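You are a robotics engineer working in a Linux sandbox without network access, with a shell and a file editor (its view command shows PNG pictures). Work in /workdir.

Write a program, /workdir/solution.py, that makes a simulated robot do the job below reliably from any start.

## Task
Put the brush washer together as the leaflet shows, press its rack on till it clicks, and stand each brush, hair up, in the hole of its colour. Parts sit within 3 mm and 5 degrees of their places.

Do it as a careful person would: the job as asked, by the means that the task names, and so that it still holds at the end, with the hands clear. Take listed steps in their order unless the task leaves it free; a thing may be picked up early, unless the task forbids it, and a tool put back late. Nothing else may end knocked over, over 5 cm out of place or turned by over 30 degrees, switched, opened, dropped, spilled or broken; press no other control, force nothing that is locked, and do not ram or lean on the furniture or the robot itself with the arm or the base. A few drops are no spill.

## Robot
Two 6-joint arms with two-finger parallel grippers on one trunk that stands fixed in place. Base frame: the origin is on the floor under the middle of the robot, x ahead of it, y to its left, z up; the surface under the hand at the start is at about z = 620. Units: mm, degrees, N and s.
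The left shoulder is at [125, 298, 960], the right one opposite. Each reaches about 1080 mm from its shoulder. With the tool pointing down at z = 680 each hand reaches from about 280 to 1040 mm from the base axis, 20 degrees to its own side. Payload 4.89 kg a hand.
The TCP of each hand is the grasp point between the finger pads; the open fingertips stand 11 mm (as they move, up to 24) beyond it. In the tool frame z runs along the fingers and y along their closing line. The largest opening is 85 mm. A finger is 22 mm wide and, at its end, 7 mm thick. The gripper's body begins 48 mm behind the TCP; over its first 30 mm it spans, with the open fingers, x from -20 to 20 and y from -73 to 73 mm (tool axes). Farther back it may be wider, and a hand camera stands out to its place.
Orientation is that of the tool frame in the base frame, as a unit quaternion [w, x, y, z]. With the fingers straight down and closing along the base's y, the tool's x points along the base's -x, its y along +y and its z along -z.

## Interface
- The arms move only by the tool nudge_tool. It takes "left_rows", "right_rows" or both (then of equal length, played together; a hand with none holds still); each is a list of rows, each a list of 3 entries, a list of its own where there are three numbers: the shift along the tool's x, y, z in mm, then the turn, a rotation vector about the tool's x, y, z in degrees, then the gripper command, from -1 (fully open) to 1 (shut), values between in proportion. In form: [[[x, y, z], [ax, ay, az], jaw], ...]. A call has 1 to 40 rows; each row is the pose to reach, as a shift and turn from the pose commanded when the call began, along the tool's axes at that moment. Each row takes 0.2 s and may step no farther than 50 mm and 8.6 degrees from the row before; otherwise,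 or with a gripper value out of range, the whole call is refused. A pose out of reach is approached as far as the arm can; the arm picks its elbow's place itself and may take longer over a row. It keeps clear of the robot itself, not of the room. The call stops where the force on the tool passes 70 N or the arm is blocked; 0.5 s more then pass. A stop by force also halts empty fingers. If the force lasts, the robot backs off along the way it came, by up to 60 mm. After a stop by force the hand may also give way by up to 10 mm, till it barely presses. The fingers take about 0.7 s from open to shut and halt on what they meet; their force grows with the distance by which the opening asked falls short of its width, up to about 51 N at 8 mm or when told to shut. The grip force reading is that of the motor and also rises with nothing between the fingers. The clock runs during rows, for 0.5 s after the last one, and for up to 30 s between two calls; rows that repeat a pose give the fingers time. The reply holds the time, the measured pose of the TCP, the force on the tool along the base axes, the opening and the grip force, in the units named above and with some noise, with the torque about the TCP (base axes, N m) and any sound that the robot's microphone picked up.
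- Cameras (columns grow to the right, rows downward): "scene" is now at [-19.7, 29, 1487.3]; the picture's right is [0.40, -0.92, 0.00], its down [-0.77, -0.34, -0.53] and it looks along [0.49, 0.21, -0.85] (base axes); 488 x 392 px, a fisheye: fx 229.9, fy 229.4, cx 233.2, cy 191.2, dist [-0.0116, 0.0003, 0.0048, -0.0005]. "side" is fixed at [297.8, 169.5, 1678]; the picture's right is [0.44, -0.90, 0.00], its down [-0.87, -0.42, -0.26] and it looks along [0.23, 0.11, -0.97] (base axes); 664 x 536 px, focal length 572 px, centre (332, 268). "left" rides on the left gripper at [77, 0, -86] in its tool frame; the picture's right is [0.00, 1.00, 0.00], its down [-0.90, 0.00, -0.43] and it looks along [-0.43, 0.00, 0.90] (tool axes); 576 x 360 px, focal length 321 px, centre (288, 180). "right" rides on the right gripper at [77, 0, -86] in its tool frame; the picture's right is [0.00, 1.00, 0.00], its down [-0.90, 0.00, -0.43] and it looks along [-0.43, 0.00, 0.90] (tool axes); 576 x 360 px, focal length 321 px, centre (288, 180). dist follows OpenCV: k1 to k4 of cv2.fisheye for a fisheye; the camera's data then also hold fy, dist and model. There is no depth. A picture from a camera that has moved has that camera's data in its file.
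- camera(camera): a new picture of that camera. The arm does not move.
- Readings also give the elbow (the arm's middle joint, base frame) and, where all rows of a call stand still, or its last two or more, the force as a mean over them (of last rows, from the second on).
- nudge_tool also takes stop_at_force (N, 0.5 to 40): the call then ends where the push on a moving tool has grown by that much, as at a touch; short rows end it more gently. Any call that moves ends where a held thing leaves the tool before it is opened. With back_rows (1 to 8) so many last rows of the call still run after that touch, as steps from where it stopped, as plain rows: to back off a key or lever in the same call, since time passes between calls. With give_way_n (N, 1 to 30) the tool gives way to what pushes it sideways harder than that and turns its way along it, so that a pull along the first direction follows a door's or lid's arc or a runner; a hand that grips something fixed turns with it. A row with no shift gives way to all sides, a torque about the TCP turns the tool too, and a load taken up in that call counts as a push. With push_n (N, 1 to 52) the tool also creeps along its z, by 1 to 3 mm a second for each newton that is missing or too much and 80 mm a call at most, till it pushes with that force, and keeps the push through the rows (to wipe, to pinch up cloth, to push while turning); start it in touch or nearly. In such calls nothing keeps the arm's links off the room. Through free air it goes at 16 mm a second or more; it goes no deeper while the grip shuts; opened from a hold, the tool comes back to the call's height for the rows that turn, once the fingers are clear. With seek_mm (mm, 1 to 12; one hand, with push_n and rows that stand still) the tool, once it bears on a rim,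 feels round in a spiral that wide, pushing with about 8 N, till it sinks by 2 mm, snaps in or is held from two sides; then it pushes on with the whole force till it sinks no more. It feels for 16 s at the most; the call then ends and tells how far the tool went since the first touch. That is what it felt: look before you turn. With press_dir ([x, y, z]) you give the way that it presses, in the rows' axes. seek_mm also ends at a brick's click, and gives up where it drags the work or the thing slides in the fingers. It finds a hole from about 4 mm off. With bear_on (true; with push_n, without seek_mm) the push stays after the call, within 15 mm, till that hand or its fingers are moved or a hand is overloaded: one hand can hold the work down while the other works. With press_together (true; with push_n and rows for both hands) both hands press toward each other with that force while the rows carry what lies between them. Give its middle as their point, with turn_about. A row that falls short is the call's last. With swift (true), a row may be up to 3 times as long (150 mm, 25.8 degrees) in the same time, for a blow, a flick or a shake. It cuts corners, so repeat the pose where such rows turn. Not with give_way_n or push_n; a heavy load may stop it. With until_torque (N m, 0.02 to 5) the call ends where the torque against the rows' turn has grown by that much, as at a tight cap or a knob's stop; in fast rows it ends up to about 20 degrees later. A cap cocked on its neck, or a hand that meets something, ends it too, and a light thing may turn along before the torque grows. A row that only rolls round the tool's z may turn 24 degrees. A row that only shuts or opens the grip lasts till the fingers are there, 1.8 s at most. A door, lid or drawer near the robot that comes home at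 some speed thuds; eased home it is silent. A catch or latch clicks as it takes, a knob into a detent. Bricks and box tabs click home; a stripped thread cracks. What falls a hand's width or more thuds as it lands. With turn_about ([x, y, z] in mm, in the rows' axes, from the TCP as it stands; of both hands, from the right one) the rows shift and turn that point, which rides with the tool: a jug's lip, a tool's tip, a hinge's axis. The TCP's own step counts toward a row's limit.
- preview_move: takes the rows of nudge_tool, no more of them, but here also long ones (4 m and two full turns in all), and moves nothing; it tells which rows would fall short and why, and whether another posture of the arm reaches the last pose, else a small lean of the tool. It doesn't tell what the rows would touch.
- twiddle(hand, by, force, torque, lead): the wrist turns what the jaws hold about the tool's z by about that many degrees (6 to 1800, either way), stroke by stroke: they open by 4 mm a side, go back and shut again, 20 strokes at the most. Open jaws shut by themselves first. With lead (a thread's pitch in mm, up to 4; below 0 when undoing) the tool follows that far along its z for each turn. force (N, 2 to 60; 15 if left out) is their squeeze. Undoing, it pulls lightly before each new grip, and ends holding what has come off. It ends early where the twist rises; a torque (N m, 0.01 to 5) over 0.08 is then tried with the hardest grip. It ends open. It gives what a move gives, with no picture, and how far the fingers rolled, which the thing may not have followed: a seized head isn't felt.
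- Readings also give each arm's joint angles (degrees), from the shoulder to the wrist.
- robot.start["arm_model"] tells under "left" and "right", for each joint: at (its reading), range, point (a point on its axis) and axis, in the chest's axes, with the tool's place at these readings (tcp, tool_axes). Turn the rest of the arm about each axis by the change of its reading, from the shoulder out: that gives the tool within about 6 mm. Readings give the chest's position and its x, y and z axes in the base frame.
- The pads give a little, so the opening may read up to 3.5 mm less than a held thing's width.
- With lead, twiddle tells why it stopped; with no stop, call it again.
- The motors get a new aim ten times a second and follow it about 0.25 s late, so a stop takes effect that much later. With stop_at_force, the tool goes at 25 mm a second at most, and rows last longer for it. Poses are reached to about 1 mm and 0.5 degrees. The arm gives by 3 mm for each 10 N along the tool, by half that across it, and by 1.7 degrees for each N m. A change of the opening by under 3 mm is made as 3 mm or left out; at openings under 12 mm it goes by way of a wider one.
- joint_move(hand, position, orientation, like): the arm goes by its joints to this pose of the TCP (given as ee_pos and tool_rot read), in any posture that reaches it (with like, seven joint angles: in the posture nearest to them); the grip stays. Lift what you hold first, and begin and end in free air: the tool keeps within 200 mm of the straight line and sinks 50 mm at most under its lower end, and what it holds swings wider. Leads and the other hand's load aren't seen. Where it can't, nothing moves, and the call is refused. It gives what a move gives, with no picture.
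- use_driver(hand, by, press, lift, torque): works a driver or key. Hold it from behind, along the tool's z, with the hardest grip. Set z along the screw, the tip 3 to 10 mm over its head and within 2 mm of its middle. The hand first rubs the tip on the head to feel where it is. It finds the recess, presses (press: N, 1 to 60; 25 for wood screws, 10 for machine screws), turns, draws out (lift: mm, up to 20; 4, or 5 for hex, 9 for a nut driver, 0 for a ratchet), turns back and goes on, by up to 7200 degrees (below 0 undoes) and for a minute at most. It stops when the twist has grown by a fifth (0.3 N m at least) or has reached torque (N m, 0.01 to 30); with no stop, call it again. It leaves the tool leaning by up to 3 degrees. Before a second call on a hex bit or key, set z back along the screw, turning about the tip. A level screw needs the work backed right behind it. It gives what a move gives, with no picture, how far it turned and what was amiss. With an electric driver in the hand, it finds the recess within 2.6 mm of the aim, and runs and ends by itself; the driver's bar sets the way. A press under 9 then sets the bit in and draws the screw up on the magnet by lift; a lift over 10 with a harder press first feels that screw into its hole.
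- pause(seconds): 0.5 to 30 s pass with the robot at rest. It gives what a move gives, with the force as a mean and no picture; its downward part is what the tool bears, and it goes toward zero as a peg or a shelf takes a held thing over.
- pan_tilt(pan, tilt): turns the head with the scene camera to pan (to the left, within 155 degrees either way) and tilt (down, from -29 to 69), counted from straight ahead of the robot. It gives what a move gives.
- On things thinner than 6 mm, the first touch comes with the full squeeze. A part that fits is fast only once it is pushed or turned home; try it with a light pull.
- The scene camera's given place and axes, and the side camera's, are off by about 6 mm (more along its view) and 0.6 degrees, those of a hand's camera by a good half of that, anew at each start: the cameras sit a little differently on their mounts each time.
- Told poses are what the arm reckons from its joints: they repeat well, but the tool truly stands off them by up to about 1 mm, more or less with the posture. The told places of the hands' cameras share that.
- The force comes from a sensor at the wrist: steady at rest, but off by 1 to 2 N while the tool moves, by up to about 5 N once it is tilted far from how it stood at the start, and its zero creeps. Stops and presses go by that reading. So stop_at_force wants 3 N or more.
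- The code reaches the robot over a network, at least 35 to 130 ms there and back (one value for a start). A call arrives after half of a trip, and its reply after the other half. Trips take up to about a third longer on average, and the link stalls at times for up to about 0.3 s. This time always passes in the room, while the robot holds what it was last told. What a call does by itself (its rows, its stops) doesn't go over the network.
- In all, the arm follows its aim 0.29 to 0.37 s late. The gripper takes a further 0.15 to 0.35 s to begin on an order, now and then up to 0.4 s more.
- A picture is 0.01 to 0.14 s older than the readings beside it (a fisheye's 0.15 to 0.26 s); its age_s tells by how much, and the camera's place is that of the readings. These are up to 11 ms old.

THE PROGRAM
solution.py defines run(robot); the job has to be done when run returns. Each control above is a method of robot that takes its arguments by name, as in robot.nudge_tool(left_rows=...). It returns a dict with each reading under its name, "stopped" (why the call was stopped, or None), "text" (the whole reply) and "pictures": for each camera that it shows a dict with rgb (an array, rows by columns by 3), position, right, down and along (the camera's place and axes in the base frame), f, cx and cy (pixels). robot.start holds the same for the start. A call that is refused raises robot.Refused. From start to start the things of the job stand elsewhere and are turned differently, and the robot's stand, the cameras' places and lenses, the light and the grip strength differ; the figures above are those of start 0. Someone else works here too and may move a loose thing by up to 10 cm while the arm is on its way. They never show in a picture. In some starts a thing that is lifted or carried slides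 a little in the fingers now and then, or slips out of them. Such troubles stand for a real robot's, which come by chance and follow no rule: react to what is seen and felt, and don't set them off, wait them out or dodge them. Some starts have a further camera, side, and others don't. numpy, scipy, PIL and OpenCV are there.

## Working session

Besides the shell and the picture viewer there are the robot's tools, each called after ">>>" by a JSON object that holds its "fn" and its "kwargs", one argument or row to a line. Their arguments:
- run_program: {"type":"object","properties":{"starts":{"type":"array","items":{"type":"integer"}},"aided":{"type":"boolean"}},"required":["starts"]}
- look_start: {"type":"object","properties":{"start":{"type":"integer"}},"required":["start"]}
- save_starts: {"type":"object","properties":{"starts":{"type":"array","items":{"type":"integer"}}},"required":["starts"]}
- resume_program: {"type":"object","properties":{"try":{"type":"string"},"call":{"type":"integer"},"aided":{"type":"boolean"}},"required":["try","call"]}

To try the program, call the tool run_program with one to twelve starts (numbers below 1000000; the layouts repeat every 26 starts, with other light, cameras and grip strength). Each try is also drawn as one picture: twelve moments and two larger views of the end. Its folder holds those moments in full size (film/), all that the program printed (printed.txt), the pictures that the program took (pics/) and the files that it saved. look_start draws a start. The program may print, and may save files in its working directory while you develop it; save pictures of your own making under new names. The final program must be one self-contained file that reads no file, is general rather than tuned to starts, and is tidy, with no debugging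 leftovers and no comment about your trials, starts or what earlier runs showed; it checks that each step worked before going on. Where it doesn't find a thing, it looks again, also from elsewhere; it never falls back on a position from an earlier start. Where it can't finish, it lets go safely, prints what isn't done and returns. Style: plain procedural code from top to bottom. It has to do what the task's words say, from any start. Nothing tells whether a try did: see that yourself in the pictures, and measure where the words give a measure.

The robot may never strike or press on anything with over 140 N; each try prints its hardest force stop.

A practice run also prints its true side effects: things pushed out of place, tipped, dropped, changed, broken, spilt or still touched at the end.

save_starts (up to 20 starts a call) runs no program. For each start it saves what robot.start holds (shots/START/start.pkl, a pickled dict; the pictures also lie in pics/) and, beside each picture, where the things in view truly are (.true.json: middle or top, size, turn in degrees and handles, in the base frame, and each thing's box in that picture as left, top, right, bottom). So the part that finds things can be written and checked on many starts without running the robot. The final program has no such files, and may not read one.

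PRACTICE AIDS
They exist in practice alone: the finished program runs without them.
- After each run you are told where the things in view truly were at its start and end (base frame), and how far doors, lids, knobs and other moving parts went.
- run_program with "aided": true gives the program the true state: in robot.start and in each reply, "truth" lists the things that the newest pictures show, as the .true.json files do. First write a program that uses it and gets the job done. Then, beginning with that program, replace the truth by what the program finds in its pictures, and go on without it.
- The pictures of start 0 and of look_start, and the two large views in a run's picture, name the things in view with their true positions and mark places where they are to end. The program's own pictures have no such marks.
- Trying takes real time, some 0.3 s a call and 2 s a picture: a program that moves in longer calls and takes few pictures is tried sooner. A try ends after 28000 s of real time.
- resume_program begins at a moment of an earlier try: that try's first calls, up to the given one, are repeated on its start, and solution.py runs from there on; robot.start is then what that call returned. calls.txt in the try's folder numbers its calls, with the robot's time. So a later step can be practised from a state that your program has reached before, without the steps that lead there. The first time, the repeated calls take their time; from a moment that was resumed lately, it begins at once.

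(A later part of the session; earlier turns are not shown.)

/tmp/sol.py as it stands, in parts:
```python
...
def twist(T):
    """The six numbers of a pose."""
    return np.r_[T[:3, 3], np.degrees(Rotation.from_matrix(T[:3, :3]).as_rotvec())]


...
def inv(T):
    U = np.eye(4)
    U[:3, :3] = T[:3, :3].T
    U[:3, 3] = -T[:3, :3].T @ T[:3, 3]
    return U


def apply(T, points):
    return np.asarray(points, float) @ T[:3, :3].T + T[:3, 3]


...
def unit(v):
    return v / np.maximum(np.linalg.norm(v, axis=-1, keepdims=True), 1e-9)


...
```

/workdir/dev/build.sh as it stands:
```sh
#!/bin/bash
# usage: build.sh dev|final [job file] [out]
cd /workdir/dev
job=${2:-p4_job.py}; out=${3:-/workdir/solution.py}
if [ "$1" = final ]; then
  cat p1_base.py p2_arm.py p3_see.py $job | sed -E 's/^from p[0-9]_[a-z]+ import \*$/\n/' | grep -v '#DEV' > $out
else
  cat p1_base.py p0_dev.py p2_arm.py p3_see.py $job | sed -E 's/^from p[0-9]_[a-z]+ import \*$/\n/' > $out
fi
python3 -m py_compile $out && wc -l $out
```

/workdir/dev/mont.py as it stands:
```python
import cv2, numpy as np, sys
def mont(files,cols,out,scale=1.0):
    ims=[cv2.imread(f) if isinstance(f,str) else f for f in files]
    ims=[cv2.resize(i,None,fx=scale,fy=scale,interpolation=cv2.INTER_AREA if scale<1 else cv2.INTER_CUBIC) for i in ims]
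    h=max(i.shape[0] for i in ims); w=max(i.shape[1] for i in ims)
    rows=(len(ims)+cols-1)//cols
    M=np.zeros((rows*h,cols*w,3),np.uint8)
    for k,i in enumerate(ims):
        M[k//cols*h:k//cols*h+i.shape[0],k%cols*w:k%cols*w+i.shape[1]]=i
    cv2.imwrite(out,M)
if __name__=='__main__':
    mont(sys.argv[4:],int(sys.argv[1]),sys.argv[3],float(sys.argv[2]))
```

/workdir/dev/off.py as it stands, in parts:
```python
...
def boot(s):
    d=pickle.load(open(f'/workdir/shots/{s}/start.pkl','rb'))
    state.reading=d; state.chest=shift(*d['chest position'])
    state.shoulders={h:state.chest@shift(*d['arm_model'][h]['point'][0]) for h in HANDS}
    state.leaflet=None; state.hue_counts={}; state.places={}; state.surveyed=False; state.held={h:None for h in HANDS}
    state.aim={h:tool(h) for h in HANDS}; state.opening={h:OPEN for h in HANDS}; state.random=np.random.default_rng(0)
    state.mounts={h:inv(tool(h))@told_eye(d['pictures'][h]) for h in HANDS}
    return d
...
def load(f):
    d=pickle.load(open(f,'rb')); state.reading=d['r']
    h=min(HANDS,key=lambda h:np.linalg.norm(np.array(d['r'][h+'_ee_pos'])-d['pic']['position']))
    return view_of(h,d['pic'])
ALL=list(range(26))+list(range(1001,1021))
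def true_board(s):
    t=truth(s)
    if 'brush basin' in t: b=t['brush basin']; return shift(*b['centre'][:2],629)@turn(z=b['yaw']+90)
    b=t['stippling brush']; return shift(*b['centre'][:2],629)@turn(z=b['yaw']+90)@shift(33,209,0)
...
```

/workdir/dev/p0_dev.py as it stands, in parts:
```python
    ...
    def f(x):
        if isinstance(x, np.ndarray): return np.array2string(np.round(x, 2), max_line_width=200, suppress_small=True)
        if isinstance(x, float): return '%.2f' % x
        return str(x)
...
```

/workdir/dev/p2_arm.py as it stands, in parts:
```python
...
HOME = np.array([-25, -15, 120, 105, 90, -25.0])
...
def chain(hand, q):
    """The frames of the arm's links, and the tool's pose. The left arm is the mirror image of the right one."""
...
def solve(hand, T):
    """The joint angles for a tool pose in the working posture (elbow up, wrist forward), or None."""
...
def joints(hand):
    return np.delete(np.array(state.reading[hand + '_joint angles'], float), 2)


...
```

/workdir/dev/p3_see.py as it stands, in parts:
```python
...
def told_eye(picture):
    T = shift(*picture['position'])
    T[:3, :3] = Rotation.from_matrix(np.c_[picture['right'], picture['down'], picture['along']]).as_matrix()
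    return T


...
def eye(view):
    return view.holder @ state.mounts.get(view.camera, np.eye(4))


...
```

```bash
cd /workdir; cat runs/011_start3/log.txt | cut -c1-300; grep -v 'snap ' runs/011_start0/log.txt | tail -75 | cut -c1-200
```

```text
   0.0 c0 board [588.14 -92.68 629.     0.     0.     1.32] 0.73
   2.7 c1 nudge left 10 {} off 185.60 0.68 [0.7 0.3 0.1] 85.00 stopped in row 5 (left hand): the arm was blocked (upper arm on something outside); the commanded pose is now the measured one the left upper arm leant on something, up to 61 N | hardest press of base, trunk or arm so far: 55 N | stops s
 139.3 c62 nudge left 4 {'stop_at_force': 4} off 1.00 0.20 [-0.6 -0.1  0. ] 4.00 None 
 139.3 c62 offset [-0.18  0.49 68.72 -0.17 -0.06  0.08]
 142.1 c63 nudge left 11 {'stop_at_force': 4} off 0.30 0.20 [-0.4  0.1  0.1] 4.00 None 
 142.1 c63 entry [ 0.03 -0.09 61.31 -0.17 -0.06  0.08]
 145.7 c64 nudge left 15 {'stop_at_force': 10} off 0.10 0.14 [-0.2 -0.2  0. ] 4.00 None 
 145.7 c64 down [ 0.07 -0.13  2.81 -0.17 -0.06  0.08]
 148.1 c65 nudge left 10 {'stop_at_force': 6} off 4.30 0.20 [0.1 0.  0.5] 4.00 stopped in row 9 (left hand): the force on the tool changed by as much as was asked; the commanded pose now lies on the r
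 148.1 c65 seated [-0.43  0.13  0.17 -0.06  0.17  0.08]
 148.9 c66 nudge left 1 {} off 0.10 0.00 [-0.1 -0.1  0.4] 4.00 None 
 150.5 c67 nudge left 3 {} off 0.10 0.00 [-0.5 -0.2  0.6] 12.80 None 
 152.3 c68 nudge left 6 {} off 0.10 0.00 [-0.1 -0.1  0.3] 12.80 None 
 153.3 c71   fit 36 basin 2 share 0.91 w 286 x [-0.19 -0.19  0.36  0.11 -0.1  -0.03] at [637.28 199.67 627.74  -0.05  -0.06  -0.15]
 153.3 c71   fit 37 long divider 2 share 0.98 w 97 x [-0.07 -0.26  1.04  0.31  0.28  0.03] at [607.54 199.83 633.45   0.15   0.32  -0.09]
 153.3 c71 result [-0.52 -0.35  0.75  0.21  0.37  0.05]
 153.3 c71 ===== short divider
 159.4 c72 nudge right 24 {} off 2.70 0.38 [0.8 0.  0. ] 85.00 None 
 162.1 c73 nudge left 10 {} off 0.60 0.09 [-0.5 -0.1  0.5] 12.80 None 
 163.1 c75   fit 38 short divider 1 share 0.93 w 42 x [-0.06  0.07  3.63 -0.02  0.16  0.63] at [633.22 440.06 631.24  -0.2   -0.47  90.07]
 168.2 c76 nudge left 21 {} off 0.60 0.38 [-0.6 -0.6  0.1] 12.80 None 
 169.2 c78   fit 39 short divider 2 share 0.93 w 80 x [-0.   -0.08 -0.22  0.26  0.14 -0.14] at [633.11 439.96 631.02  -0.11  -0.15  89.94]
 169.2 c78 pick short divider left 1.11 [ -0.     0.    75.39   0.   180.     0.  ] 22
 171.8 c79 nudge left 3 {} off 0.30 0.22 [-0.3 -0.4  0.5] 22.00 None 
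 176.5 c80 nudge left 20 {} off 0.90 0.21 [0.2 0.5 0.5] 22.00 None 
 180.1 c81 nudge left 15 {} off 1.00 0.28 [-0.2  0.1  0.6] 22.00 None 
 181.1 c83   fit 40 short divider 1 share 0.99 w 26 x [-0.12 -0.02  0.14 -0.02 -0.07 -0.13] at [633.15 439.89 631.16  -0.07  -0.21  89.81]
 182.1 c84 nudge left 1 {} off 0.70 0.36 [ 0.1 -0.2  0.4] 22.00 None 
 184.5 c85 nudge left 9 {'stop_at_force': 6} off 0.50 0.30 [ 0.3 -0.6  0.5] 22.00 None 
 185.9 c86 nudge left 4 {'stop_at_force': 5} off 0.30 0.30 [ 0.  -0.4  0.6] 22.00 None 
 187.7 c87 nudge left 3 {} off 0.20 0.21 [-0.4  0.   1. ] 4.00 None 
 190.2 c88 nudge left 9 {'stop_at_force': 30} off 0.10 0.14 [-0.6  0.3  0.1] 4.00 None 
 196.0 c89 nudge left 26 {} off 0.90 0.10 [-0.8 -0.7 -0.1] 4.00 None 
 203.8 c90 nudge right 35 {} off 1.70 0.40 [-2.4 -1.2 -1.4] 85.00 None 
 204.8 c93   fit 41 basin 2 share 0.92 w 298 x [-0.29 -0.45  0.08  0.1   0.01 -0.06] at [637.38 199.71 627.8    0.05  -0.05  -0.21]
 204.8 c93   fit 42 short divider 1 share 1.00 w 40 x [ 0.15 -0.13 -0.22  0.19 -0.12 -0.18] at [607.69 149.18 737.97  -0.24  -0.19  90.02]
 204.8 c93   fit 43 short divider 2 share 0.98 w 64 x [-0.07  0.19  0.04 -0.05  0.03  0.12] at [607.43 149.21 737.93  -0.22  -0.12  89.9 ]
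 204.8 c93 hold short divider [-0.    0.27 -0.12  0.14 -0.09 -0.06]
 204.8 c93 offset [  0.57   0.4  105.26  -0.17   0.11   0.1 ]
 207.3 c94 nudge left 7 {'stop_at_force': 6} off 0.70 0.23 [-0.3 -0.2  0.1] 4.00 None 
 208.4 c97   fit 44 basin 2 share 0.89 w 261 x [-0.1  -0.64  0.25 -0.01 -0.02 -0.01] at [637.4  199.66 627.93   0.04  -0.06  -0.22]
 208.4 c97   fit 45 short divider 1 share 0.97 w 40 x [ 0.23  0.16 -0.3  -0.04  0.15 -0.03] at [607.61 148.16 704.67  -0.31   0.02  89.93]
 208.4 c97   fit 46 short divider 2 share 0.98 w 64 x [-0.1  -0.13  0.11 -0.11  0.    0.02] at [607.6  148.27 704.56  -0.22   0.11  89.91]
 208.4 c97 hold short divider [ 0.03 -0.07 -0.09 -0.14  0.15 -0.01]
 208.4 c97 offset [-0.34 -0.07 71.68 -0.01  0.25  0.12]
 210.3 c98 nudge left 4 {'stop_at_force': 4} off 0.20 0.28 [-0.3  0.3  0.4] 4.00 None 
 210.3 c98 offset [-0.35  0.14 68.18 -0.01  0.25  0.12]
 213.1 c99 nudge left 11 {'stop_at_force': 4} off 0.40 0.28 [-0.1  0.2  1.1] 4.00 None 
 213.1 c99 entry [-0.45 -0.16 61.38 -0.01  0.25  0.12]
 216.7 c100 nudge left 15 {'stop_at_force': 10} off 0.30 0.19 [-0.2 -0.1  0.7] 4.00 None 
 216.7 c100 down [-0.49 -0.29  2.68 -0.01  0.25  0.12]
 219.0 c101 nudge left 10 {'stop_at_force': 6} off 4.70 0.07 [-0.5  0.7  1.3] 4.00 stopped in row 9 (left hand): the force on the tool changed by as much as was asked; the commanded pose now lies on t
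 219.0 c101 seated [-0.47 -0.29  0.78 -0.01  0.08  0.12]
 219.8 c102 nudge left 1 {} off 0.00 0.16 [-0.6  0.8  1.6] 4.00 None 
 221.2 c103 nudge left 3 {} off 1.20 0.11 [-0.7  0.3  0.9] 12.80 None 
 223.0 c104 nudge left 6 {} off 1.00 0.08 [-0.1  0.5 -0.1] 12.80 None 
 224.1 c107   fit 47 basin 2 share 0.86 w 257 x [-0.33 -0.35  0.18  0.    0.   -0.02] at [637.18 199.89 628.04   0.04  -0.06  -0.24]
 224.1 c107   fit 48 short divider 2 share 0.93 w 44 x [ 0.65  0.2   0.44  0.46  0.02 -0.18] at [607.19 149.38 633.23   0.32   0.3   89.6 ]
 224.1 c107 result [ 0.64  0.39  0.27  0.46  0.02 -0.16]
 224.1 c107 ===== scrub plate
 231.6 c108 nudge right 32 {} off 0.30 0.26 [0.1 0.3 0.2] 85.00 None 
 236.0 c109 nudge left 18 {} off 1.20 0.46 [-0.1 -0.2  0.7] 12.80 None 
 237.0 c111   fit 49 scrub plate 1 share 1.00 w 66 x [ 0.29  0.64 -0.11  0.06 -0.47 -0.06] at [645.99 607.91 627.48   0.17  -0.37 -81.51]
 237.0 c111   fit 50 scrub plate 1 share 0.79 w 64 x [-0.21 -1.26 -0.28  0.73  0.53  0.01] at [646.03 607.96 627.31   0.15   0.54  98.56]
 242.1 c112 nudge left 21 {} off 0.90 0.16 [0.4 0.1 0.5] 12.80 None 
 243.3 c114   fit 51 scrub plate 2 share 0.97 w 138 x [ 0.12  0.06 -0.03 -0.03  0.09  0.09] at [646.03 607.86 627.45   0.2   -0.28 -81.41]
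 243.3 c114   fit 52 scrub plate 2 share 0.81 w 138 x [ 0.02 -0.17  0.01  0.16  0.07  0.11] at [646.05 607.89 627.49  -0.33   0.01  98.6 ]
 243.3 c114 pick scrub plate left 2.06 [ -0.    26.4   83.45   0.   180.     0.  ] 24
 245.8 c115 nudge left 3 {} off 0.60 0.17 [0.4 0.2 0.4] 24.00 None 
 250.7 c116 nudge left 21 {} off 0.40 0.14 [-0.4  0.5  0.6] 24.00 None 
 251.8 c118   fit 53 scrub plate 1 share 0.97 w 67 x [ 0.87 -0.23  0.41 -0.31  0.64 -0.07] at [645.65 607.39 627.86   0.4    0.47 -81.49]
 252.7 c119 nudge left 1 {} off 0.80 0.35 [-0.1  0.4  0.5] 24.00 None 
 255.2 c120 nudge left 9 {'stop_at_force': 6} off 0.70 0.35 [0.1 0.  1.1] 24.00 None 
 256.6 c121 nudge left 4 {'stop_at_force': 5} off 0.20 0.49 [-0.2 -0.2  0.5] 24.00 None 
 258.4 c122 nudge left 3 {} off 0.20 0.23 [-0.3 -0.5  0.7] 6.00 None 
 260.9 c123 nudge left 9 {'stop_at_force': 30} off 0.30 0.16 [-0.4  0.2 -0.6] 6.00 None 
 264.1 c124 nudge left 29 {} off 189.10 46.44 [-0.1  0.3  0.5] 0.00 stopped in row 14 (left hand): the held thing left the tool; the commanded pose is now the measured one heard: thud | stopped in row
```

View /workdir/runs/011_start3/film.png

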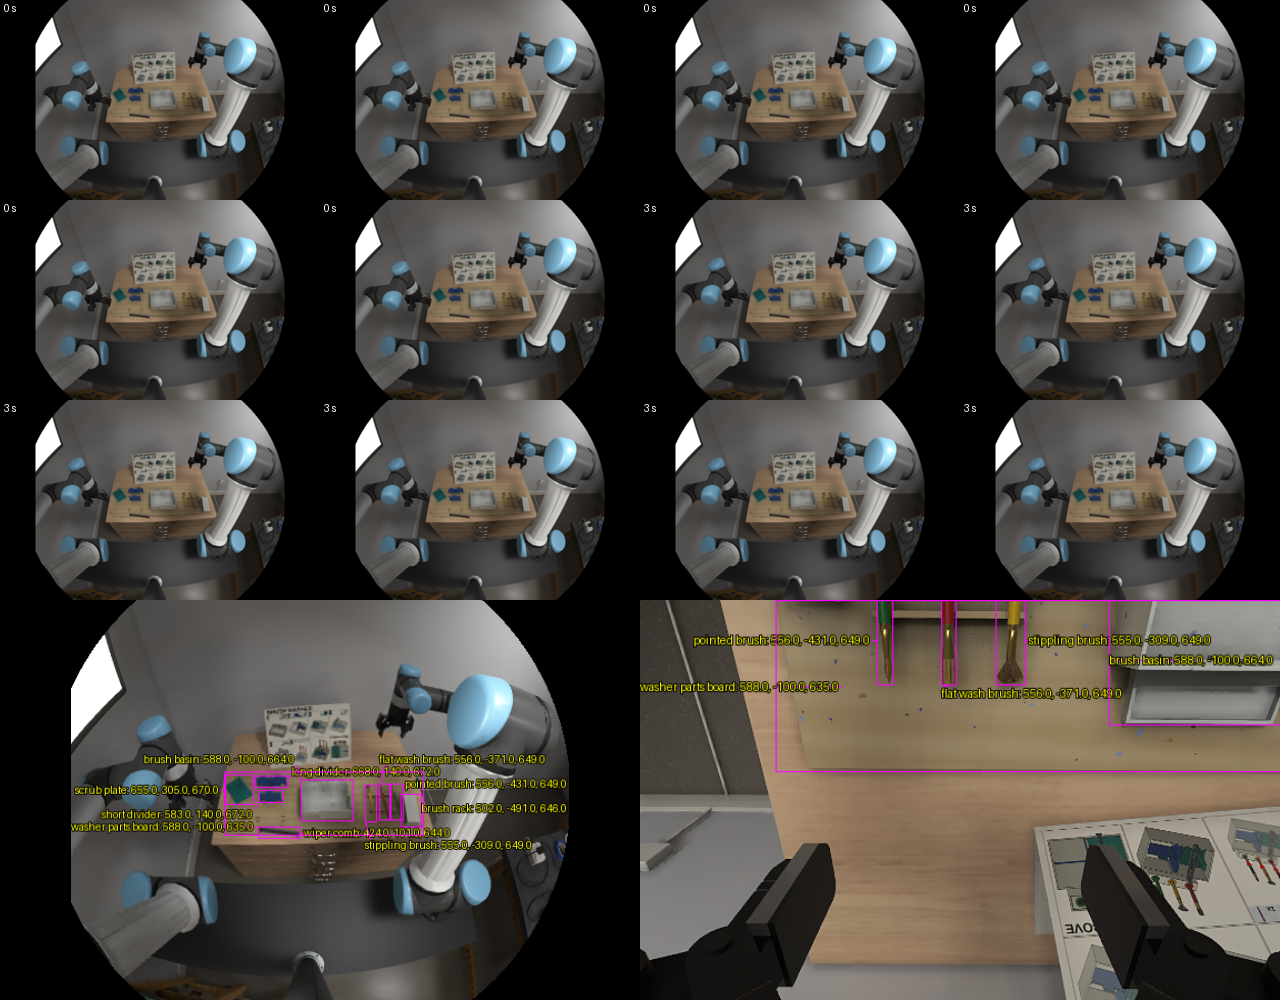

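```bash
cd /workdir; cat runs/011_start3/log.txt; cat > /tmp/a.py <<'E'
import sys; sys.path.insert(0,'/workdir/dev')
from off import *
for s in ALL:
    d=boot(s); B=true_board(s)
    print(s,B[:2,3].round(),round(twist(B)[5]),'L',joints('left').round(),np.round(d['left_elbow']),'R',joints('right').round(), 'side' in d['pictures'])
boot(3)
for q in np.linspace(joints('left'),HOME,5):
    F,T=chain('left',q); print(q,[f[:3,3].round() for f in F[2:4]],T[:3,3].round())
E
python3 /tmp/a.py; python3 dev/mont.py 2 1.6 /tmp/m.png runs/011_start3/film/00* runs/011_start3/film/11* shots/3/pics/*left.png shots/3/pics/*right.png
```

```text
   0.0 c0 board [588.14 -92.68 629.     0.     0.     1.32] 0.73
   2.7 c1 nudge left 10 {} off 185.60 0.68 [0.7 0.3 0.1] 85.00 stopped in row 5 (left hand): the arm was blocked (upper arm on something outside); the commanded pose is now the measured one the left upper arm leant on something, up to 61 N | hardest press of base, trunk or arm so far: 55 N | stops so far: 1 | stopped in row 5 (left hand): the arm was blocked (upper arm on something outside); the commanded pose is now the measured one
0 [638. 200.] 0 L [-28.   2. 121. 123.  90. -28.] [  79.  422. 1385.] R [ 28.  26.  91. 118.  90.  28.] True
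1 [638.   0.] 0 L [-155.  -84.   19.  -65.   90. -155.] [ 447.  249. 1004.] R [  5.  20.  91. 111.  90.   5.] True
2 [638. -50.] 0 L [-156.  -90.   28.  -63.   90. -156.] [450. 252. 957.] R [-10.  10. 110. 120.  90. -10.] True
3 [ 588. -100.] 0 L [  0. -29. 138. 109.  90.   0.] [-144.  413. 1333.] R [ -7.  21.  96. 117.  90.  -7.] True
4 [638.   0.] 0 L [-21. -27. 137. 110.  90. -21.] [-119.  344. 1338.] R [  5.  14. 111. 125.  90.   5.] True
5 [ 638. -100.] 0 L [  1. -23. 119.  96.  90.   1.] [-105.  415. 1352.] R [ -4.  12. 108. 120.  90.  -4.] True
6 [638.   0.] 0 L [-21. -27. 137. 110.  90. -21.] [-120.  343. 1337.] R [ -0.  15. 102. 116.  90.  -0.] True
7 [738. 100.] 0 L [ -2.  13. 102. 115.  90.  -2.] [ 156.  416. 1374.] R [ 16.  15. 108. 122.  90.  16.] True
8 [688.  50.] 0 L [ 16. -21. 130. 109.  90.  16.] [ -88.  455. 1357.] R [ 18.  18. 106. 123.  90.  18.] True
9 [ 638. -100.] 0 L [-145.  -93.   51.  -42.   90. -145.] [411. 182. 938.] R [-11.   0. 125. 125.  90. -11.] True
10 [638. 200.] 0 L [-19.  17.  98. 114.  90. -19.] [ 178.  452. 1367.] R [ 28.  25.  88. 113.  90.  28.] True
11 [ 638. -100.] 0 L [  1. -23. 119.  96.  90.   1.] [-105.  415. 1352.] R [ -4.   2. 113. 115.  90.  -4.] True
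12 [638. -50.] 0 L [-21. -27. 137. 110.  90. -21.] [-120.  344. 1337.] R [ -7.  28.  89. 117.  90.  -7.] True
13 [738. 100.] 0 L [-10.   1. 117. 118.  90. -10.] [  69.  415. 1385.] R [ 14.  32.  84. 116.  90.  14.] True
14 [688.  50.] 0 L [  0. -29. 138. 109.  90.   0.] [-143.  413. 1333.] R [ -2.  28.  92. 120.  90.  -2.] True
15 [638. 200.] 0 L [-18.  -3. 120. 117.  90. -18.] [  40.  406. 1384.] R [ 20.  15.  97. 112.  90.  20.] True
16 [416. 488.] 45 L [-88.   6. 109. 115.  90. -88.] [  67.  465. 1383.] R [  0.  26. 103. 129.  90.   0.] True
17 [416. 488.] 45 L [-88.   8. 109. 118.  90. -88.] [  68.  483. 1380.] R [  0.  26. 102. 129.  90.   0.] True
18 [638. 200.] 0 L [-18.   1. 125. 126.  90. -18.] [  72.  417. 1385.] R [ 18.  27.  84. 111.  90.  19.] True
19 [416. 488.] 45 L [-88.   8. 110. 118.  90. -88.] [  67.  479. 1381.] R [  0.  26. 103. 129.  90.   0.] True
20 [638.   0.] 0 L [-21. -27. 137. 110.  90. -21.] [-120.  344. 1337.] R [  9.  22. 100. 122.  90.   9.] True
21 [638.   0.] 0 L [-21. -27. 137. 110.  90. -21.] [-120.  344. 1338.] R [  0.  23.  98. 121.  90.   0.] True
22 [638. 200.] 0 L [-33.  11. 120. 131.  90. -33.] [ 132.  459. 1377.] R [ 25.  25.  96. 121.  90.  26.] True
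23 [738. 100.] 0 L [  1.  -3. 119. 116.  90.   1.] [  40.  413. 1385.] R [ 15.  25.  98. 123.  90.  15.] True
24 [638. -50.] 0 L [-21. -27. 137. 110.  90. -21.] [-120.  344. 1337.] R [  3.  12. 113. 125.  90.   3.] True
25 [588.   0.] 0 L [-21. -27. 137. 110.  90. -21.] [-120.  344. 1337.] R [ -1.  19. 105. 123.  90.  -1.] True
1001 [738. 100.] 0 L [ -5.  -3. 131. 128.  90.  -5.] [  41.  411. 1385.] R [ 11.  23.  92. 115.  90.  11.] True
1002 [688.  50.] 0 L [  0. -29. 138. 109.  90.   0.] [-143.  413. 1333.] R [  5.  27.  82. 109.  90.   5.] True
1003 [638. 200.] 0 L [-14.   3. 115. 118.  90. -14.] [  85.  419. 1384.] R [ 26.  22.  92. 113.  90.  26.] True
1004 [415. 488.] 45 L [-33.   2. 121. 123.  90. -33.] [  74.  422. 1385.] R [  0.  20.  98. 118.  90.   0.] True
1005 [416. 488.] 45 L [-88.  10. 113. 122.  90. -88.] [  68.  490. 1379.] R [  0.  20.  98. 118.  90.   0.] True
1006 [638. 200.] 0 L [-28.  13. 112. 126.  90. -28.] [ 149.  460. 1374.] R [ 24.  33.  81. 114.  90.  24.] True
1007 [416. 488.] 45 L [-88.  10. 113. 123.  90. -88.] [  68.  494. 1379.] R [  0.  21.  98. 119.  90.   0.] True
1008 [638.   0.] 0 L [-146.  -95.   55.  -39.   90. -146.] [416. 191. 926.] R [ 11.  14.  99. 113.  90.  11.] True
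1009 [638.   0.] 0 L [-21. -27. 137. 110.  90. -21.] [-120.  344. 1338.] R [  3.  11. 102. 113.  90.   3.] True
1010 [638. 200.] 0 L [-15.  12. 112. 124.  90. -15.] [ 150.  437. 1375.] R [ 28.  30.  93. 122.  90.  28.] True
1011 [738. 100.] 0 L [ -1.  12. 102. 114.  90.  -1.] [ 151.  414. 1375.] R [  9.  15. 106. 121.  90.   9.] True
1012 [638. -50.] 0 L [-21. -28. 137. 110.  90. -21.] [-120.  343. 1337.] R [ -1.  19. 106. 125.  90.  -1.] True
1013 [588.   0.] 0 L [-153.  -78.   16.  -62.   90. -153.] [ 435.  240. 1047.] R [ -1.  31.  88. 119.  90.  -1.] True
1014 [638. 200.] 0 L [-24.  18. 108. 126.  90. -24.] [ 180.  466. 1365.] R [ 29.  29.  91. 120.  90.  29.] True
1015 [638.   0.] 0 L [-21. -27. 137. 110.  90. -21.] [-120.  344. 1337.] R [  2.  29.  84. 113.  90.   2.] True
1016 [638. -50.] 0 L [-155.  -89.   25.  -64.   90. -156.] [449. 248. 966.] R [ -3.  29.  84. 113.  90.  -3.] True
1017 [ 588. -100.] 0 L [  0. -29. 138. 109.  90.  -0.] [-143.  413. 1333.] R [ -8.  17. 105. 122.  90.  -8.] True
1018 [638.   0.] 0 L [-21. -27. 137. 110.  90. -21.] [-120.  343. 1337.] R [  3.  13. 118. 131.  90.   3.] True
1019 [ 638. -100.] 0 L [  1. -23. 119.  96.  90.   1.] [-104.  415. 1352.] R [  1.   5. 114. 120.  90.   1.] True
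1020 [638.   0.] 0 L [-21. -27. 137. 110.  90. -21.] [-120.  344. 1337.] R [  3.  15. 103. 118.  90.   3.] True
[  0.  -28.7 137.5 108.8  89.9   0.1] [array([-144.,  420., 1333.]), array([ 227.,  420., 1207.])] [327. 285. 965.]
[ -6.25 -25.27 133.12 107.85  89.93  -6.18] [array([-120.,  400., 1344.]), array([ 251.,  441., 1224.])] [365. 318. 982.]
[-12.5  -21.85 128.75 106.9   89.95 -12.45] [array([ -94.,  386., 1355.]), array([ 272.,  467., 1241.])] [399. 357. 999.]
[-18.75 -18.43 124.38 105.95  89.97 -18.73] [array([ -67.,  377., 1363.]), array([ 290.,  498., 1256.])] [ 428.  403. 1014.]
[-25. -15. 120. 105.  90. -25.] [array([ -39.,  373., 1371.]), array([ 304.,  533., 1269.])] [ 451.  454. 1027.]
```

View /tmp/m.png

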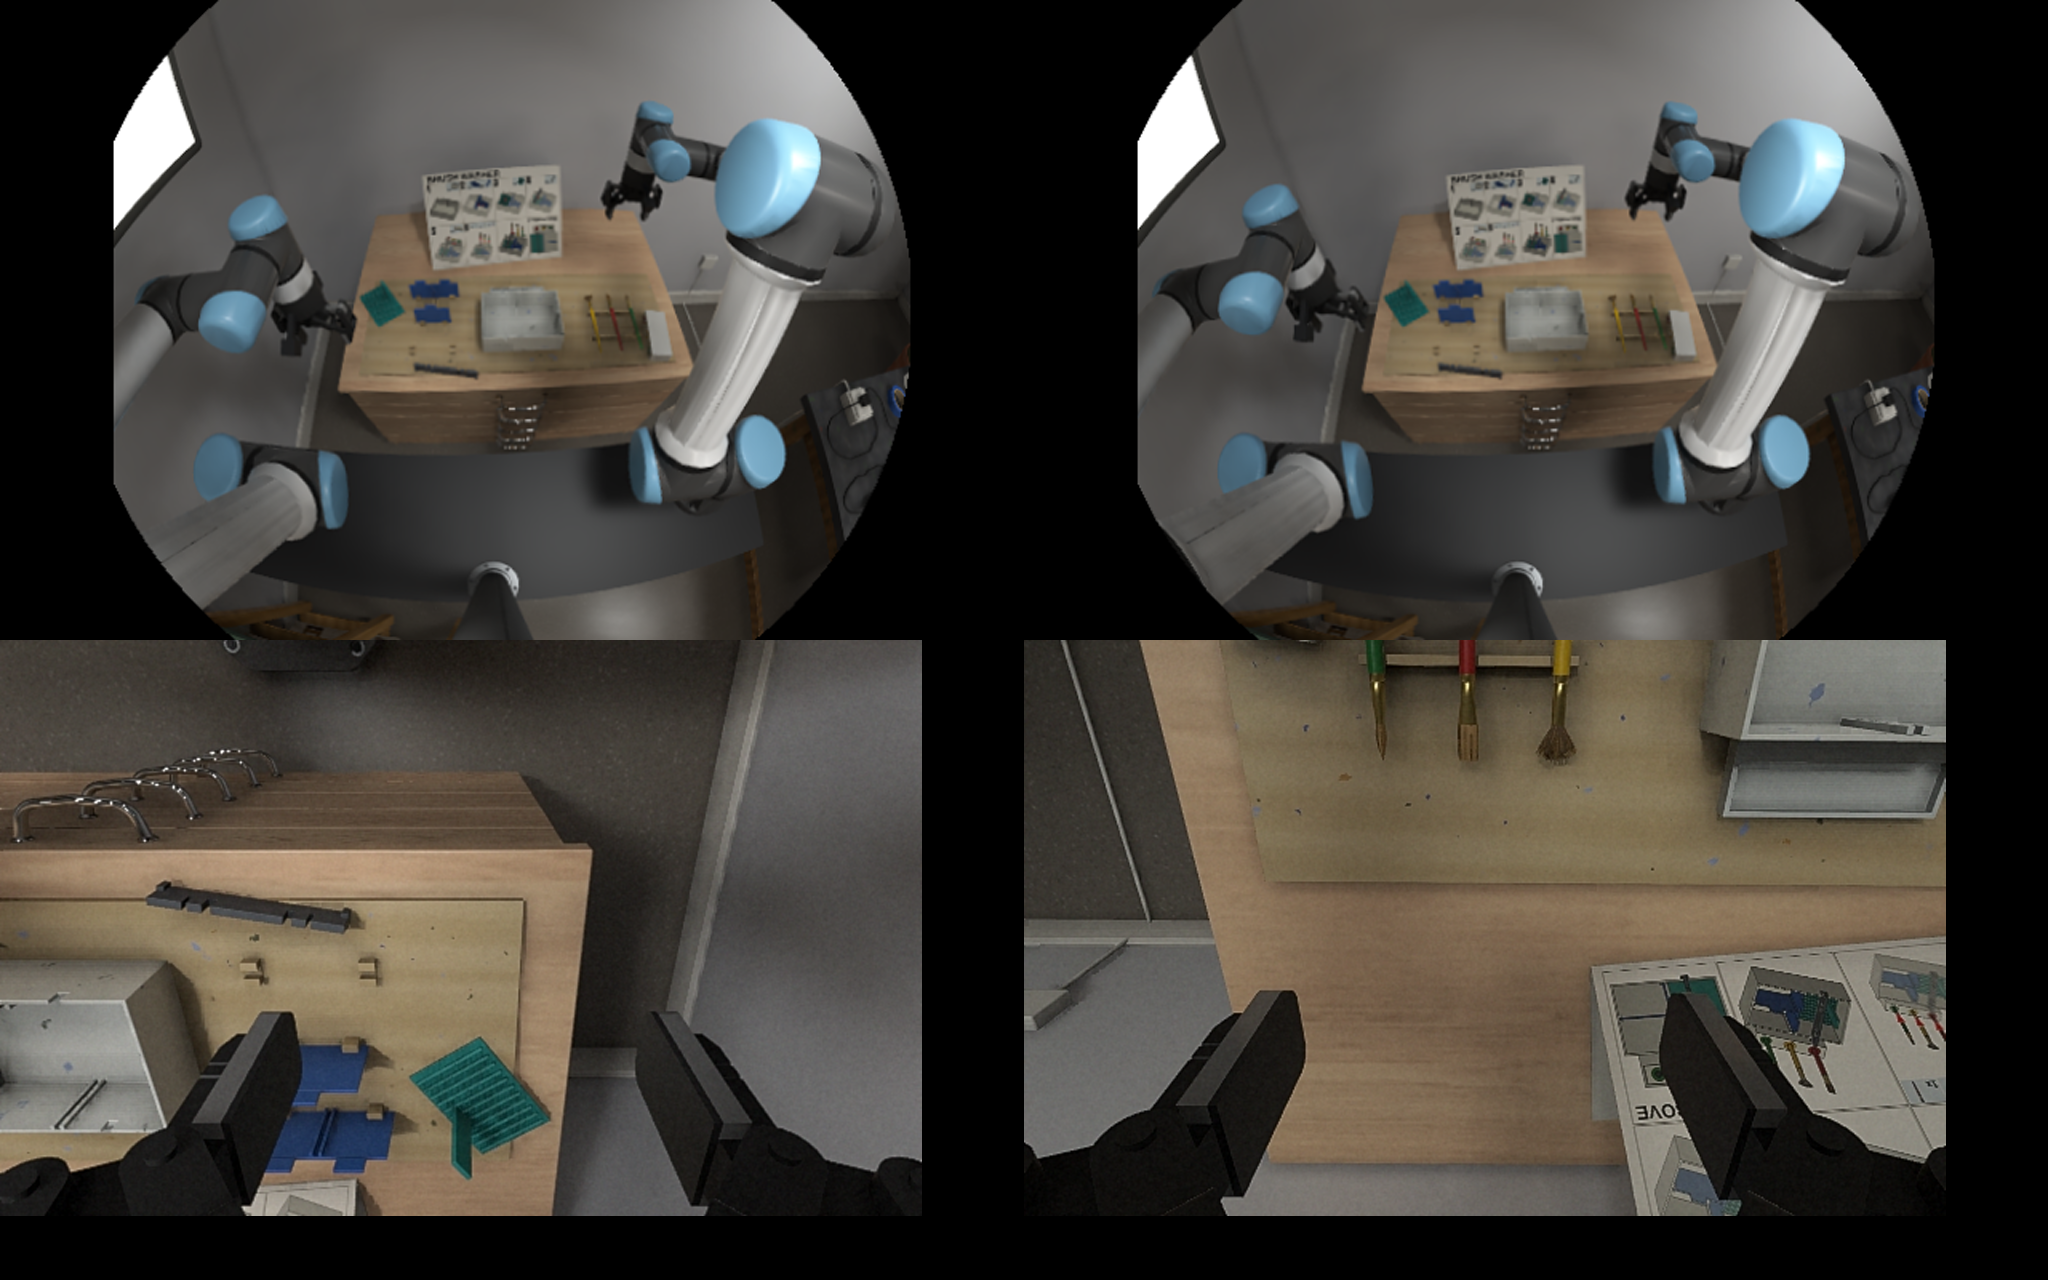

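```bash
cd /workdir; cat > solution.py <<'E'
import pickle
def run(robot):
    for k,(p,t) in enumerate([(0,0),(60,15),(100,15),(150,10),(150,50),(-150,10),(-90,20),(-90,60)]):
        r=robot.pan_tilt(pan=p,tilt=t); r=robot.pause(seconds=1)
        pic=robot.camera(camera='scene')['pictures']['scene']
        pickle.dump({'pic':pic,'r':r},open('h%d.pkl'%k,'wb'))
E
```

```text
(no output)
```

>>> {"fn": "run_program", "kwargs": {
  "starts": [3,0,16]
}}

```text
start 3: the program ran to its end; ended at 29 s after 24 calls; force stops 0; side effects: none; picture: runs/012_start3/film.png
truly, at the start (base frame, mm): long divider middle [668.0, 140.0, 672.0], turned -180.0 degrees; short divider middle [583.0, 140.0, 672.0], turned -90.0 degrees; scrub plate middle [655.0, 305.0, 670.0], turned 125.0 degrees; wiper comb middle [424.0, 101.0, 644.0], turned -9.0 degrees; flat wash brush middle [556.0, -371.0, 649.0], turned -90.0 degrees; stippling brush middle [555.0, -309.0, 649.0], turned -90.0 degrees; pointed brush middle [556.0, -431.0, 649.0], turned -90.0 degrees; brush rack middle [502.0, -491.0, 646.0], turned 172.0 degrees; brush basin middle [588.0, -100.0, 664.0], turned -90.0 degrees; washer parts board middle [588.0, -100.0, 635.0], turned -90.0 degrees
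truly, at the end (base frame, mm): long divider middle [668.0, 140.0, 672.0], turned -180.0 degrees; short divider middle [583.0, 140.0, 672.0], turned -90.0 degrees; scrub plate middle [655.0, 305.0, 670.0], turned 125.0 degrees; wiper comb middle [424.0, 101.0, 644.0], turned -9.0 degrees; flat wash brush middle [556.0, -371.0, 649.0], turned -90.0 degrees; stippling brush middle [555.0, -309.0, 649.0], turned -90.0 degrees; pointed brush middle [556.0, -431.0, 649.0], turned -90.0 degrees; brush rack middle [502.0, -491.0, 646.0], turned 172.0 degrees; brush basin middle [588.0, -100.0, 664.0], turned -90.0 degrees; washer parts board middle [588.0, -100.0, 635.0], turned -90.0 degrees

start 0: the program ran to its end; ended at 29 s after 24 calls; force stops 0; side effects: none; picture: runs/012_start0/film.png
truly, at the start (base frame, mm): long divider middle [718.0, 440.0, 672.0], turned 180.0 degrees; short divider middle [633.0, 440.0, 672.0], turned -90.0 degrees; scrub plate middle [646.0, 608.0, 670.0], turned -171.0 degrees; wiper comb middle [497.0, 377.0, 644.0], turned 179.0 degrees; flat wash brush middle [605.0, -71.0, 649.0], turned -90.0 degrees; stippling brush middle [605.0, -9.0, 649.0], turned -90.0 degrees; pointed brush middle [605.0, -131.0, 649.0], turned -90.0 degrees; brush rack middle [808.0, -92.0, 646.0], turned 12.0 degrees; brush basin middle [638.0, 200.0, 664.0], turned -90.0 degrees; washer parts board middle [638.0, 200.0, 635.0], turned -90.0 degrees
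truly, at the end (base frame, mm): long divider middle [718.0, 440.0, 672.0], turned 180.0 degrees; short divider middle [633.0, 440.0, 672.0], turned -90.0 degrees; scrub plate middle [646.0, 608.0, 670.0], turned -171.0 degrees; wiper comb middle [497.0, 377.0, 644.0], turned 179.0 degrees; flat wash brush middle [605.0, -71.0, 649.0], turned -90.0 degrees; stippling brush middle [605.0, -9.0, 649.0], turned -90.0 degrees; pointed brush middle [605.0, -131.0, 649.0], turned -90.0 degrees; brush rack middle [808.0, -92.0, 646.0], turned 12.0 degrees; brush basin middle [638.0, 200.0, 664.0], turned -90.0 degrees; washer parts board middle [638.0, 200.0, 635.0], turned -90.0 degrees

start 16: the program ran to its end; ended at 30 s after 24 calls; force stops 0; side effects: none; picture: runs/012_start16/film.png
truly, at the start (base frame, mm): long divider middle [301.0, 714.0, 672.0], turned -135.0 degrees; short divider middle [241.0, 653.0, 672.0], turned -45.0 degrees; scrub plate middle [167.0, 770.0, 670.0], turned -45.0 degrees; wiper comb middle [78.0, 785.0, 640.0], turned 132.0 degrees; flat wash brush middle [583.0, 273.0, 649.0], turned -45.0 degrees; stippling brush middle [540.0, 317.0, 649.0], turned -45.0 degrees; pointed brush middle [626.0, 231.0, 649.0], turned -45.0 degrees; brush rack middle [755.0, 254.0, 646.0], turned 22.0 degrees
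truly, at the end (base frame, mm): long divider middle [301.0, 714.0, 672.0], turned -135.0 degrees; short divider middle [241.0, 653.0, 672.0], turned -45.0 degrees; scrub plate middle [167.0, 770.0, 670.0], turned -45.0 degrees; wiper comb middle [78.0, 785.0, 640.0], turned 132.0 degrees; flat wash brush middle [583.0, 273.0, 649.0], turned -45.0 degrees; stippling brush middle [540.0, 317.0, 649.0], turned -45.0 degrees; pointed brush middle [626.0, 231.0, 649.0], turned -45.0 degrees; brush rack middle [755.0, 254.0, 646.0], turned 22.0 degrees
```

```bash
cd /workdir; cat > /tmp/a.py <<'E'
import sys; sys.path.insert(0,'/workdir/dev')
import pickle,cv2,numpy as np
from mont import mont
ims=[]
for s in (3,0,16):
  for k in (1,2,3,4,5,6):
    p=pickle.load(open(f'/workdir/runs/012_start{s}/h{k}.pkl','rb'))['pic']
    ims.append((255*(p['rgb'][:,:,::-1]/255.)**.7).astype(np.uint8))
mont(ims[:6]+ims[7:10]+ims[13:16],3,'/tmp/m.png',1.1)
E
python3 /tmp/a.py
```

```text
(no output)
```

View /tmp/m.png

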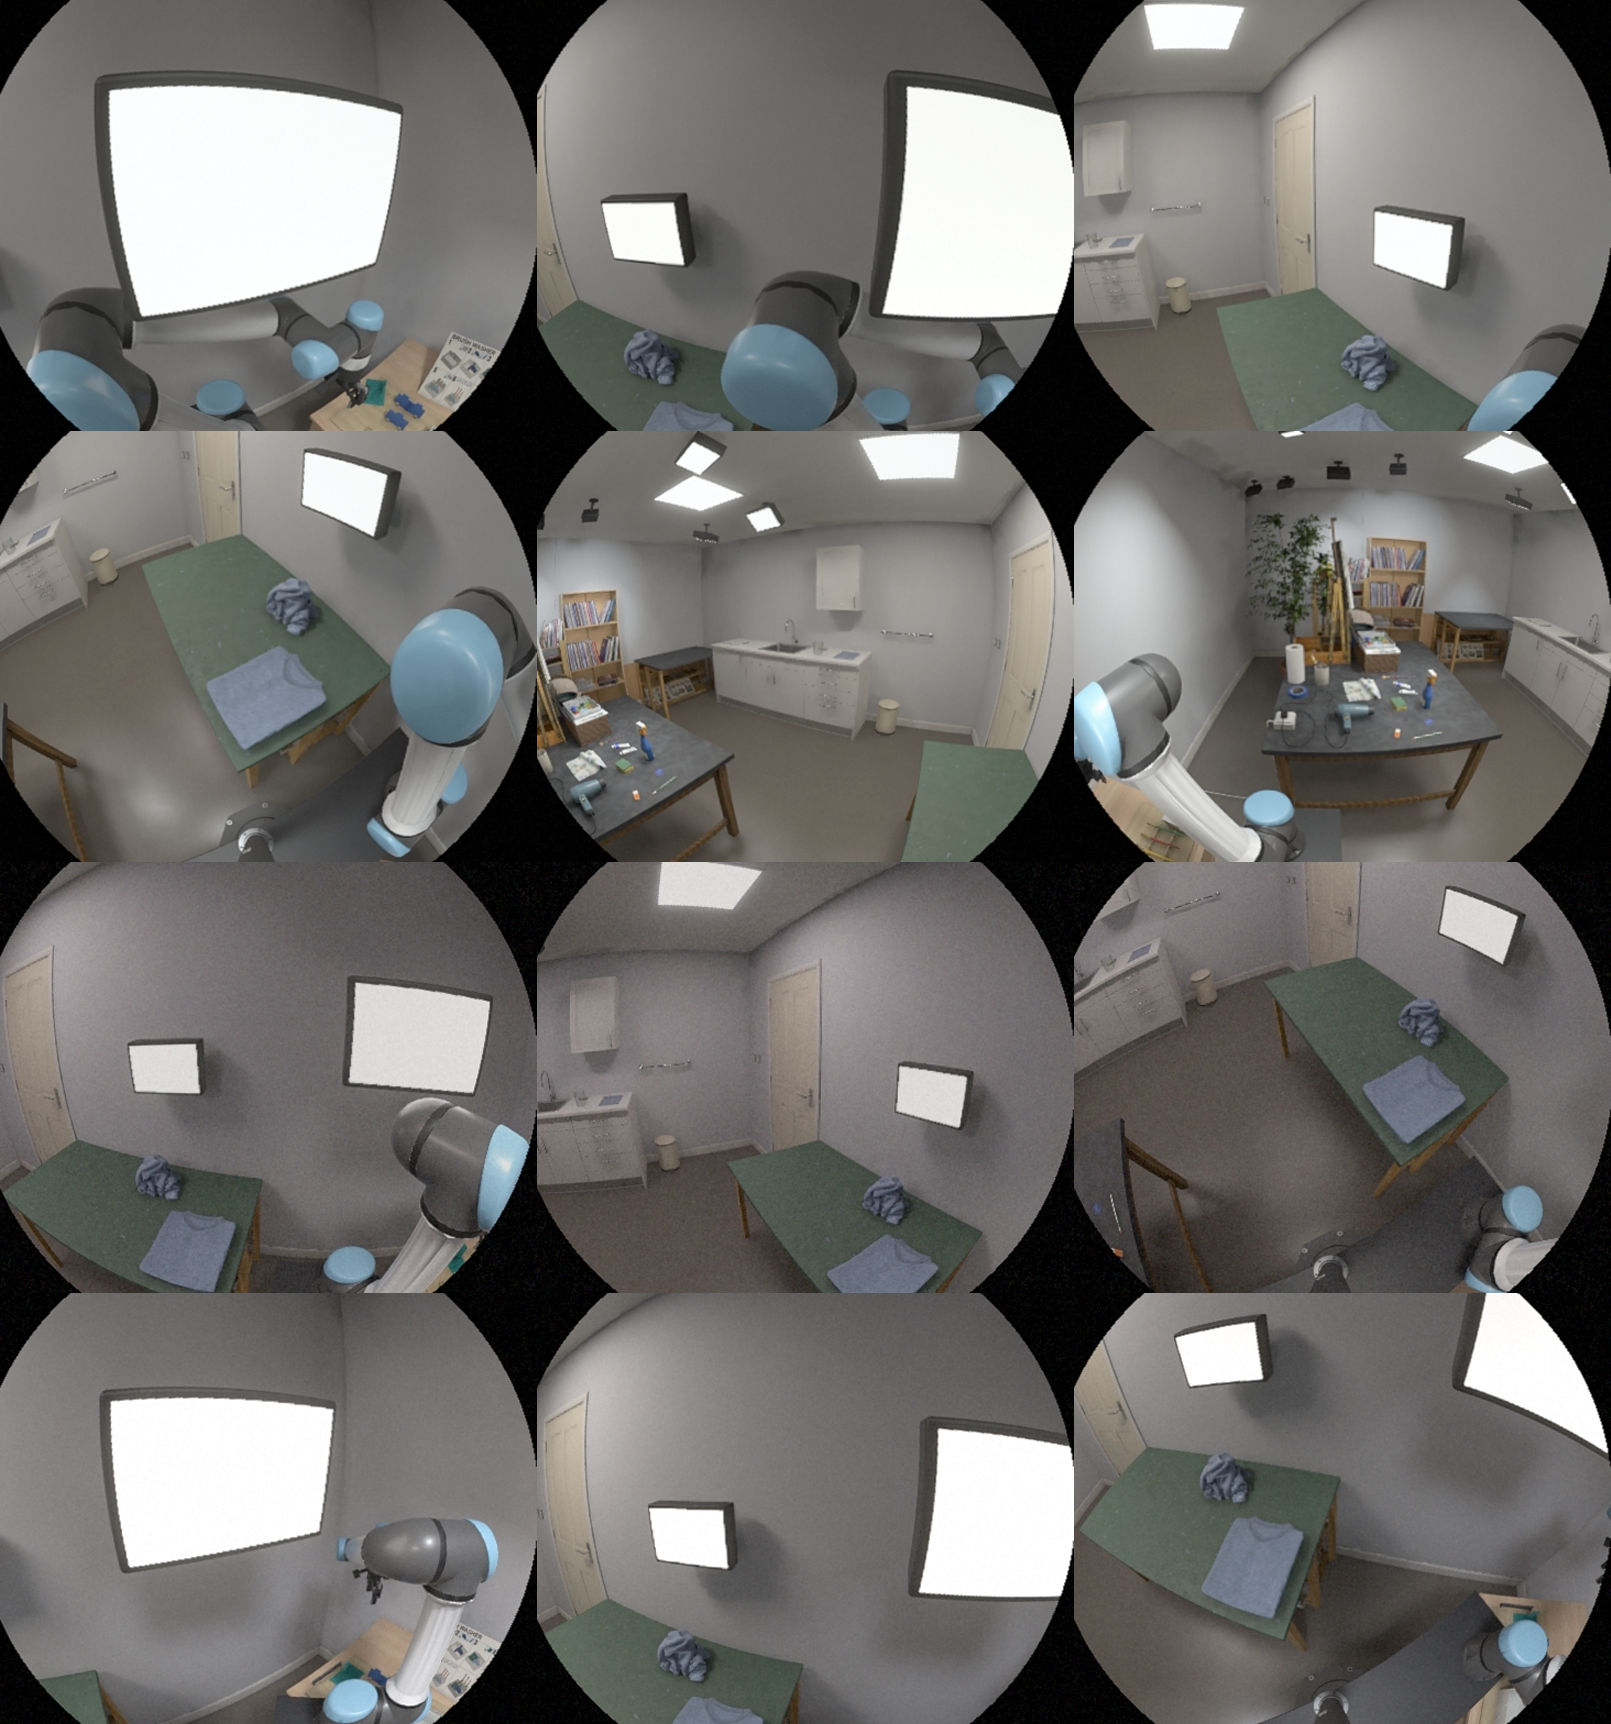

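```bash
cd /workdir; cat > /tmp/a.py <<'E'
import sys; sys.path.insert(0,'/workdir/dev')
from off import *
from scipy.optimize import least_squares
rays=[]
for s,k in ((3,1),(0,1),(0,2),(16,1),(3,0),(0,0),(16,0),(3,2),(16,2)):
    p=pickle.load(open(f'/workdir/runs/012_start{s}/h{k}.pkl','rb'))['pic']
    g=p['rgb'].min(-1); m=np.uint8(g>0.88*np.percentile(g,99.5))
    n,lab,st,_=cv2.connectedComponentsWithStats(m); i=1+np.argmax(st[1:,4])
    c=max(cv2.findContours(np.uint8(lab==i),cv2.RETR_EXTERNAL,cv2.CHAIN_APPROX_NONE)[0],key=len).astype(np.float64)
    K=np.array([[p['f'],0,p['cx']-.5],[0,p['fy'],p['cy']-.5],[0,0,1]])
    u=cv2.fisheye.undistortPoints(c,K,np.array(p['dist']))
    hull=cv2.convexHull(u.astype(np.float32)); q=cv2.approxPolyDP(hull,0.03*cv2.arcLength(hull,True),True)[:,0]
    C=inv(true_board(s))@told_eye(p)
    print(s,k,st[i],len(q))
    if len(q)==4 and k in (1,) or (s,k)==(0,2):
        d=unit(np.c_[q,np.ones(len(q))]@C[:3,:3].T); 
        o=np.argsort(d[:,2]); lo,hi=o[:2],o[2:]
        idx=list(lo[np.argsort(d[lo,0])])+list(hi[np.argsort(d[hi,0])])
        rays.append((C[:3,3],d[idx])); print(C[:3,3],d[idx])
for j in range(4):
    A=sum(np.eye(3)-np.outer(d[j],d[j]) for o,d in rays); b=sum((np.eye(3)-np.outer(d[j],d[j]))@o for o,d in rays)
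    X=np.linalg.solve(A,b); print(X,[np.linalg.norm(np.cross(X-o,d[j])).round() for o,d in rays])
boot(3); print(apply(inv(true_board(3)),[[-100,400,1352]]))
E
python3 /tmp/a.py; python3 dev/mont.py 3 1 /tmp/m.png shots/{3,1,9}/pics/*side.png
```

```text
3 1 [  100    79   264   208 44665] 4
[-624.6  185.9  925.4] [[-0.03  0.81 -0.59]
 [ 0.78  0.47 -0.42]
 [-0.05  0.97  0.23]
 [ 0.88  0.47  0.13]]
0 1 [  133   109   129    91 10528] 4
[-674.5 -114.2  925.4] [[ 0.09  0.96 -0.27]
 [ 0.57  0.79 -0.24]
 [ 0.09  0.99  0.1 ]
 [ 0.6   0.8   0.09]]
0 2 [  318   110   127    99 10331] 4
[-741.3 -102.4  925.4] [[ 0.2   0.94 -0.27]
 [ 0.64  0.73 -0.23]
 [ 0.21  0.97  0.1 ]
 [ 0.67  0.74  0.08]]
16 1 [    0   110   107   163 14110] 4
[-603.99   35.02  925.2 ] [[ 0.15  0.9  -0.4 ]
 [ 0.62  0.71 -0.34]
 [ 0.3   0.94  0.13]
 [ 0.68  0.73  0.11]]
3 0 [   0  171   67  164 9011] 5
0 0 [ 342  137   85  134 7581] 7
16 0 [ 209  166   33   54 1109] 8
3 2 [  315    79   173   209 30125] 4
16 2 [  101    96   201   153 25833] 4
[-614.19  345.43  796.76] [np.float64(18.0), np.float64(15.0), np.float64(31.0), np.float64(62.0)]
[-334.88  356.18  775.91] [np.float64(6.0), np.float64(5.0), np.float64(7.0), np.float64(10.0)]
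[-636.62  119.92  936.43] [np.float64(30.0), np.float64(20.0), np.float64(56.0), np.float64(57.0)]
[-329.35  342.6   973.71] [np.float64(3.0), np.float64(3.0), np.float64(7.0), np.float64(8.0)]
[[-688.  500.  723.]]
```

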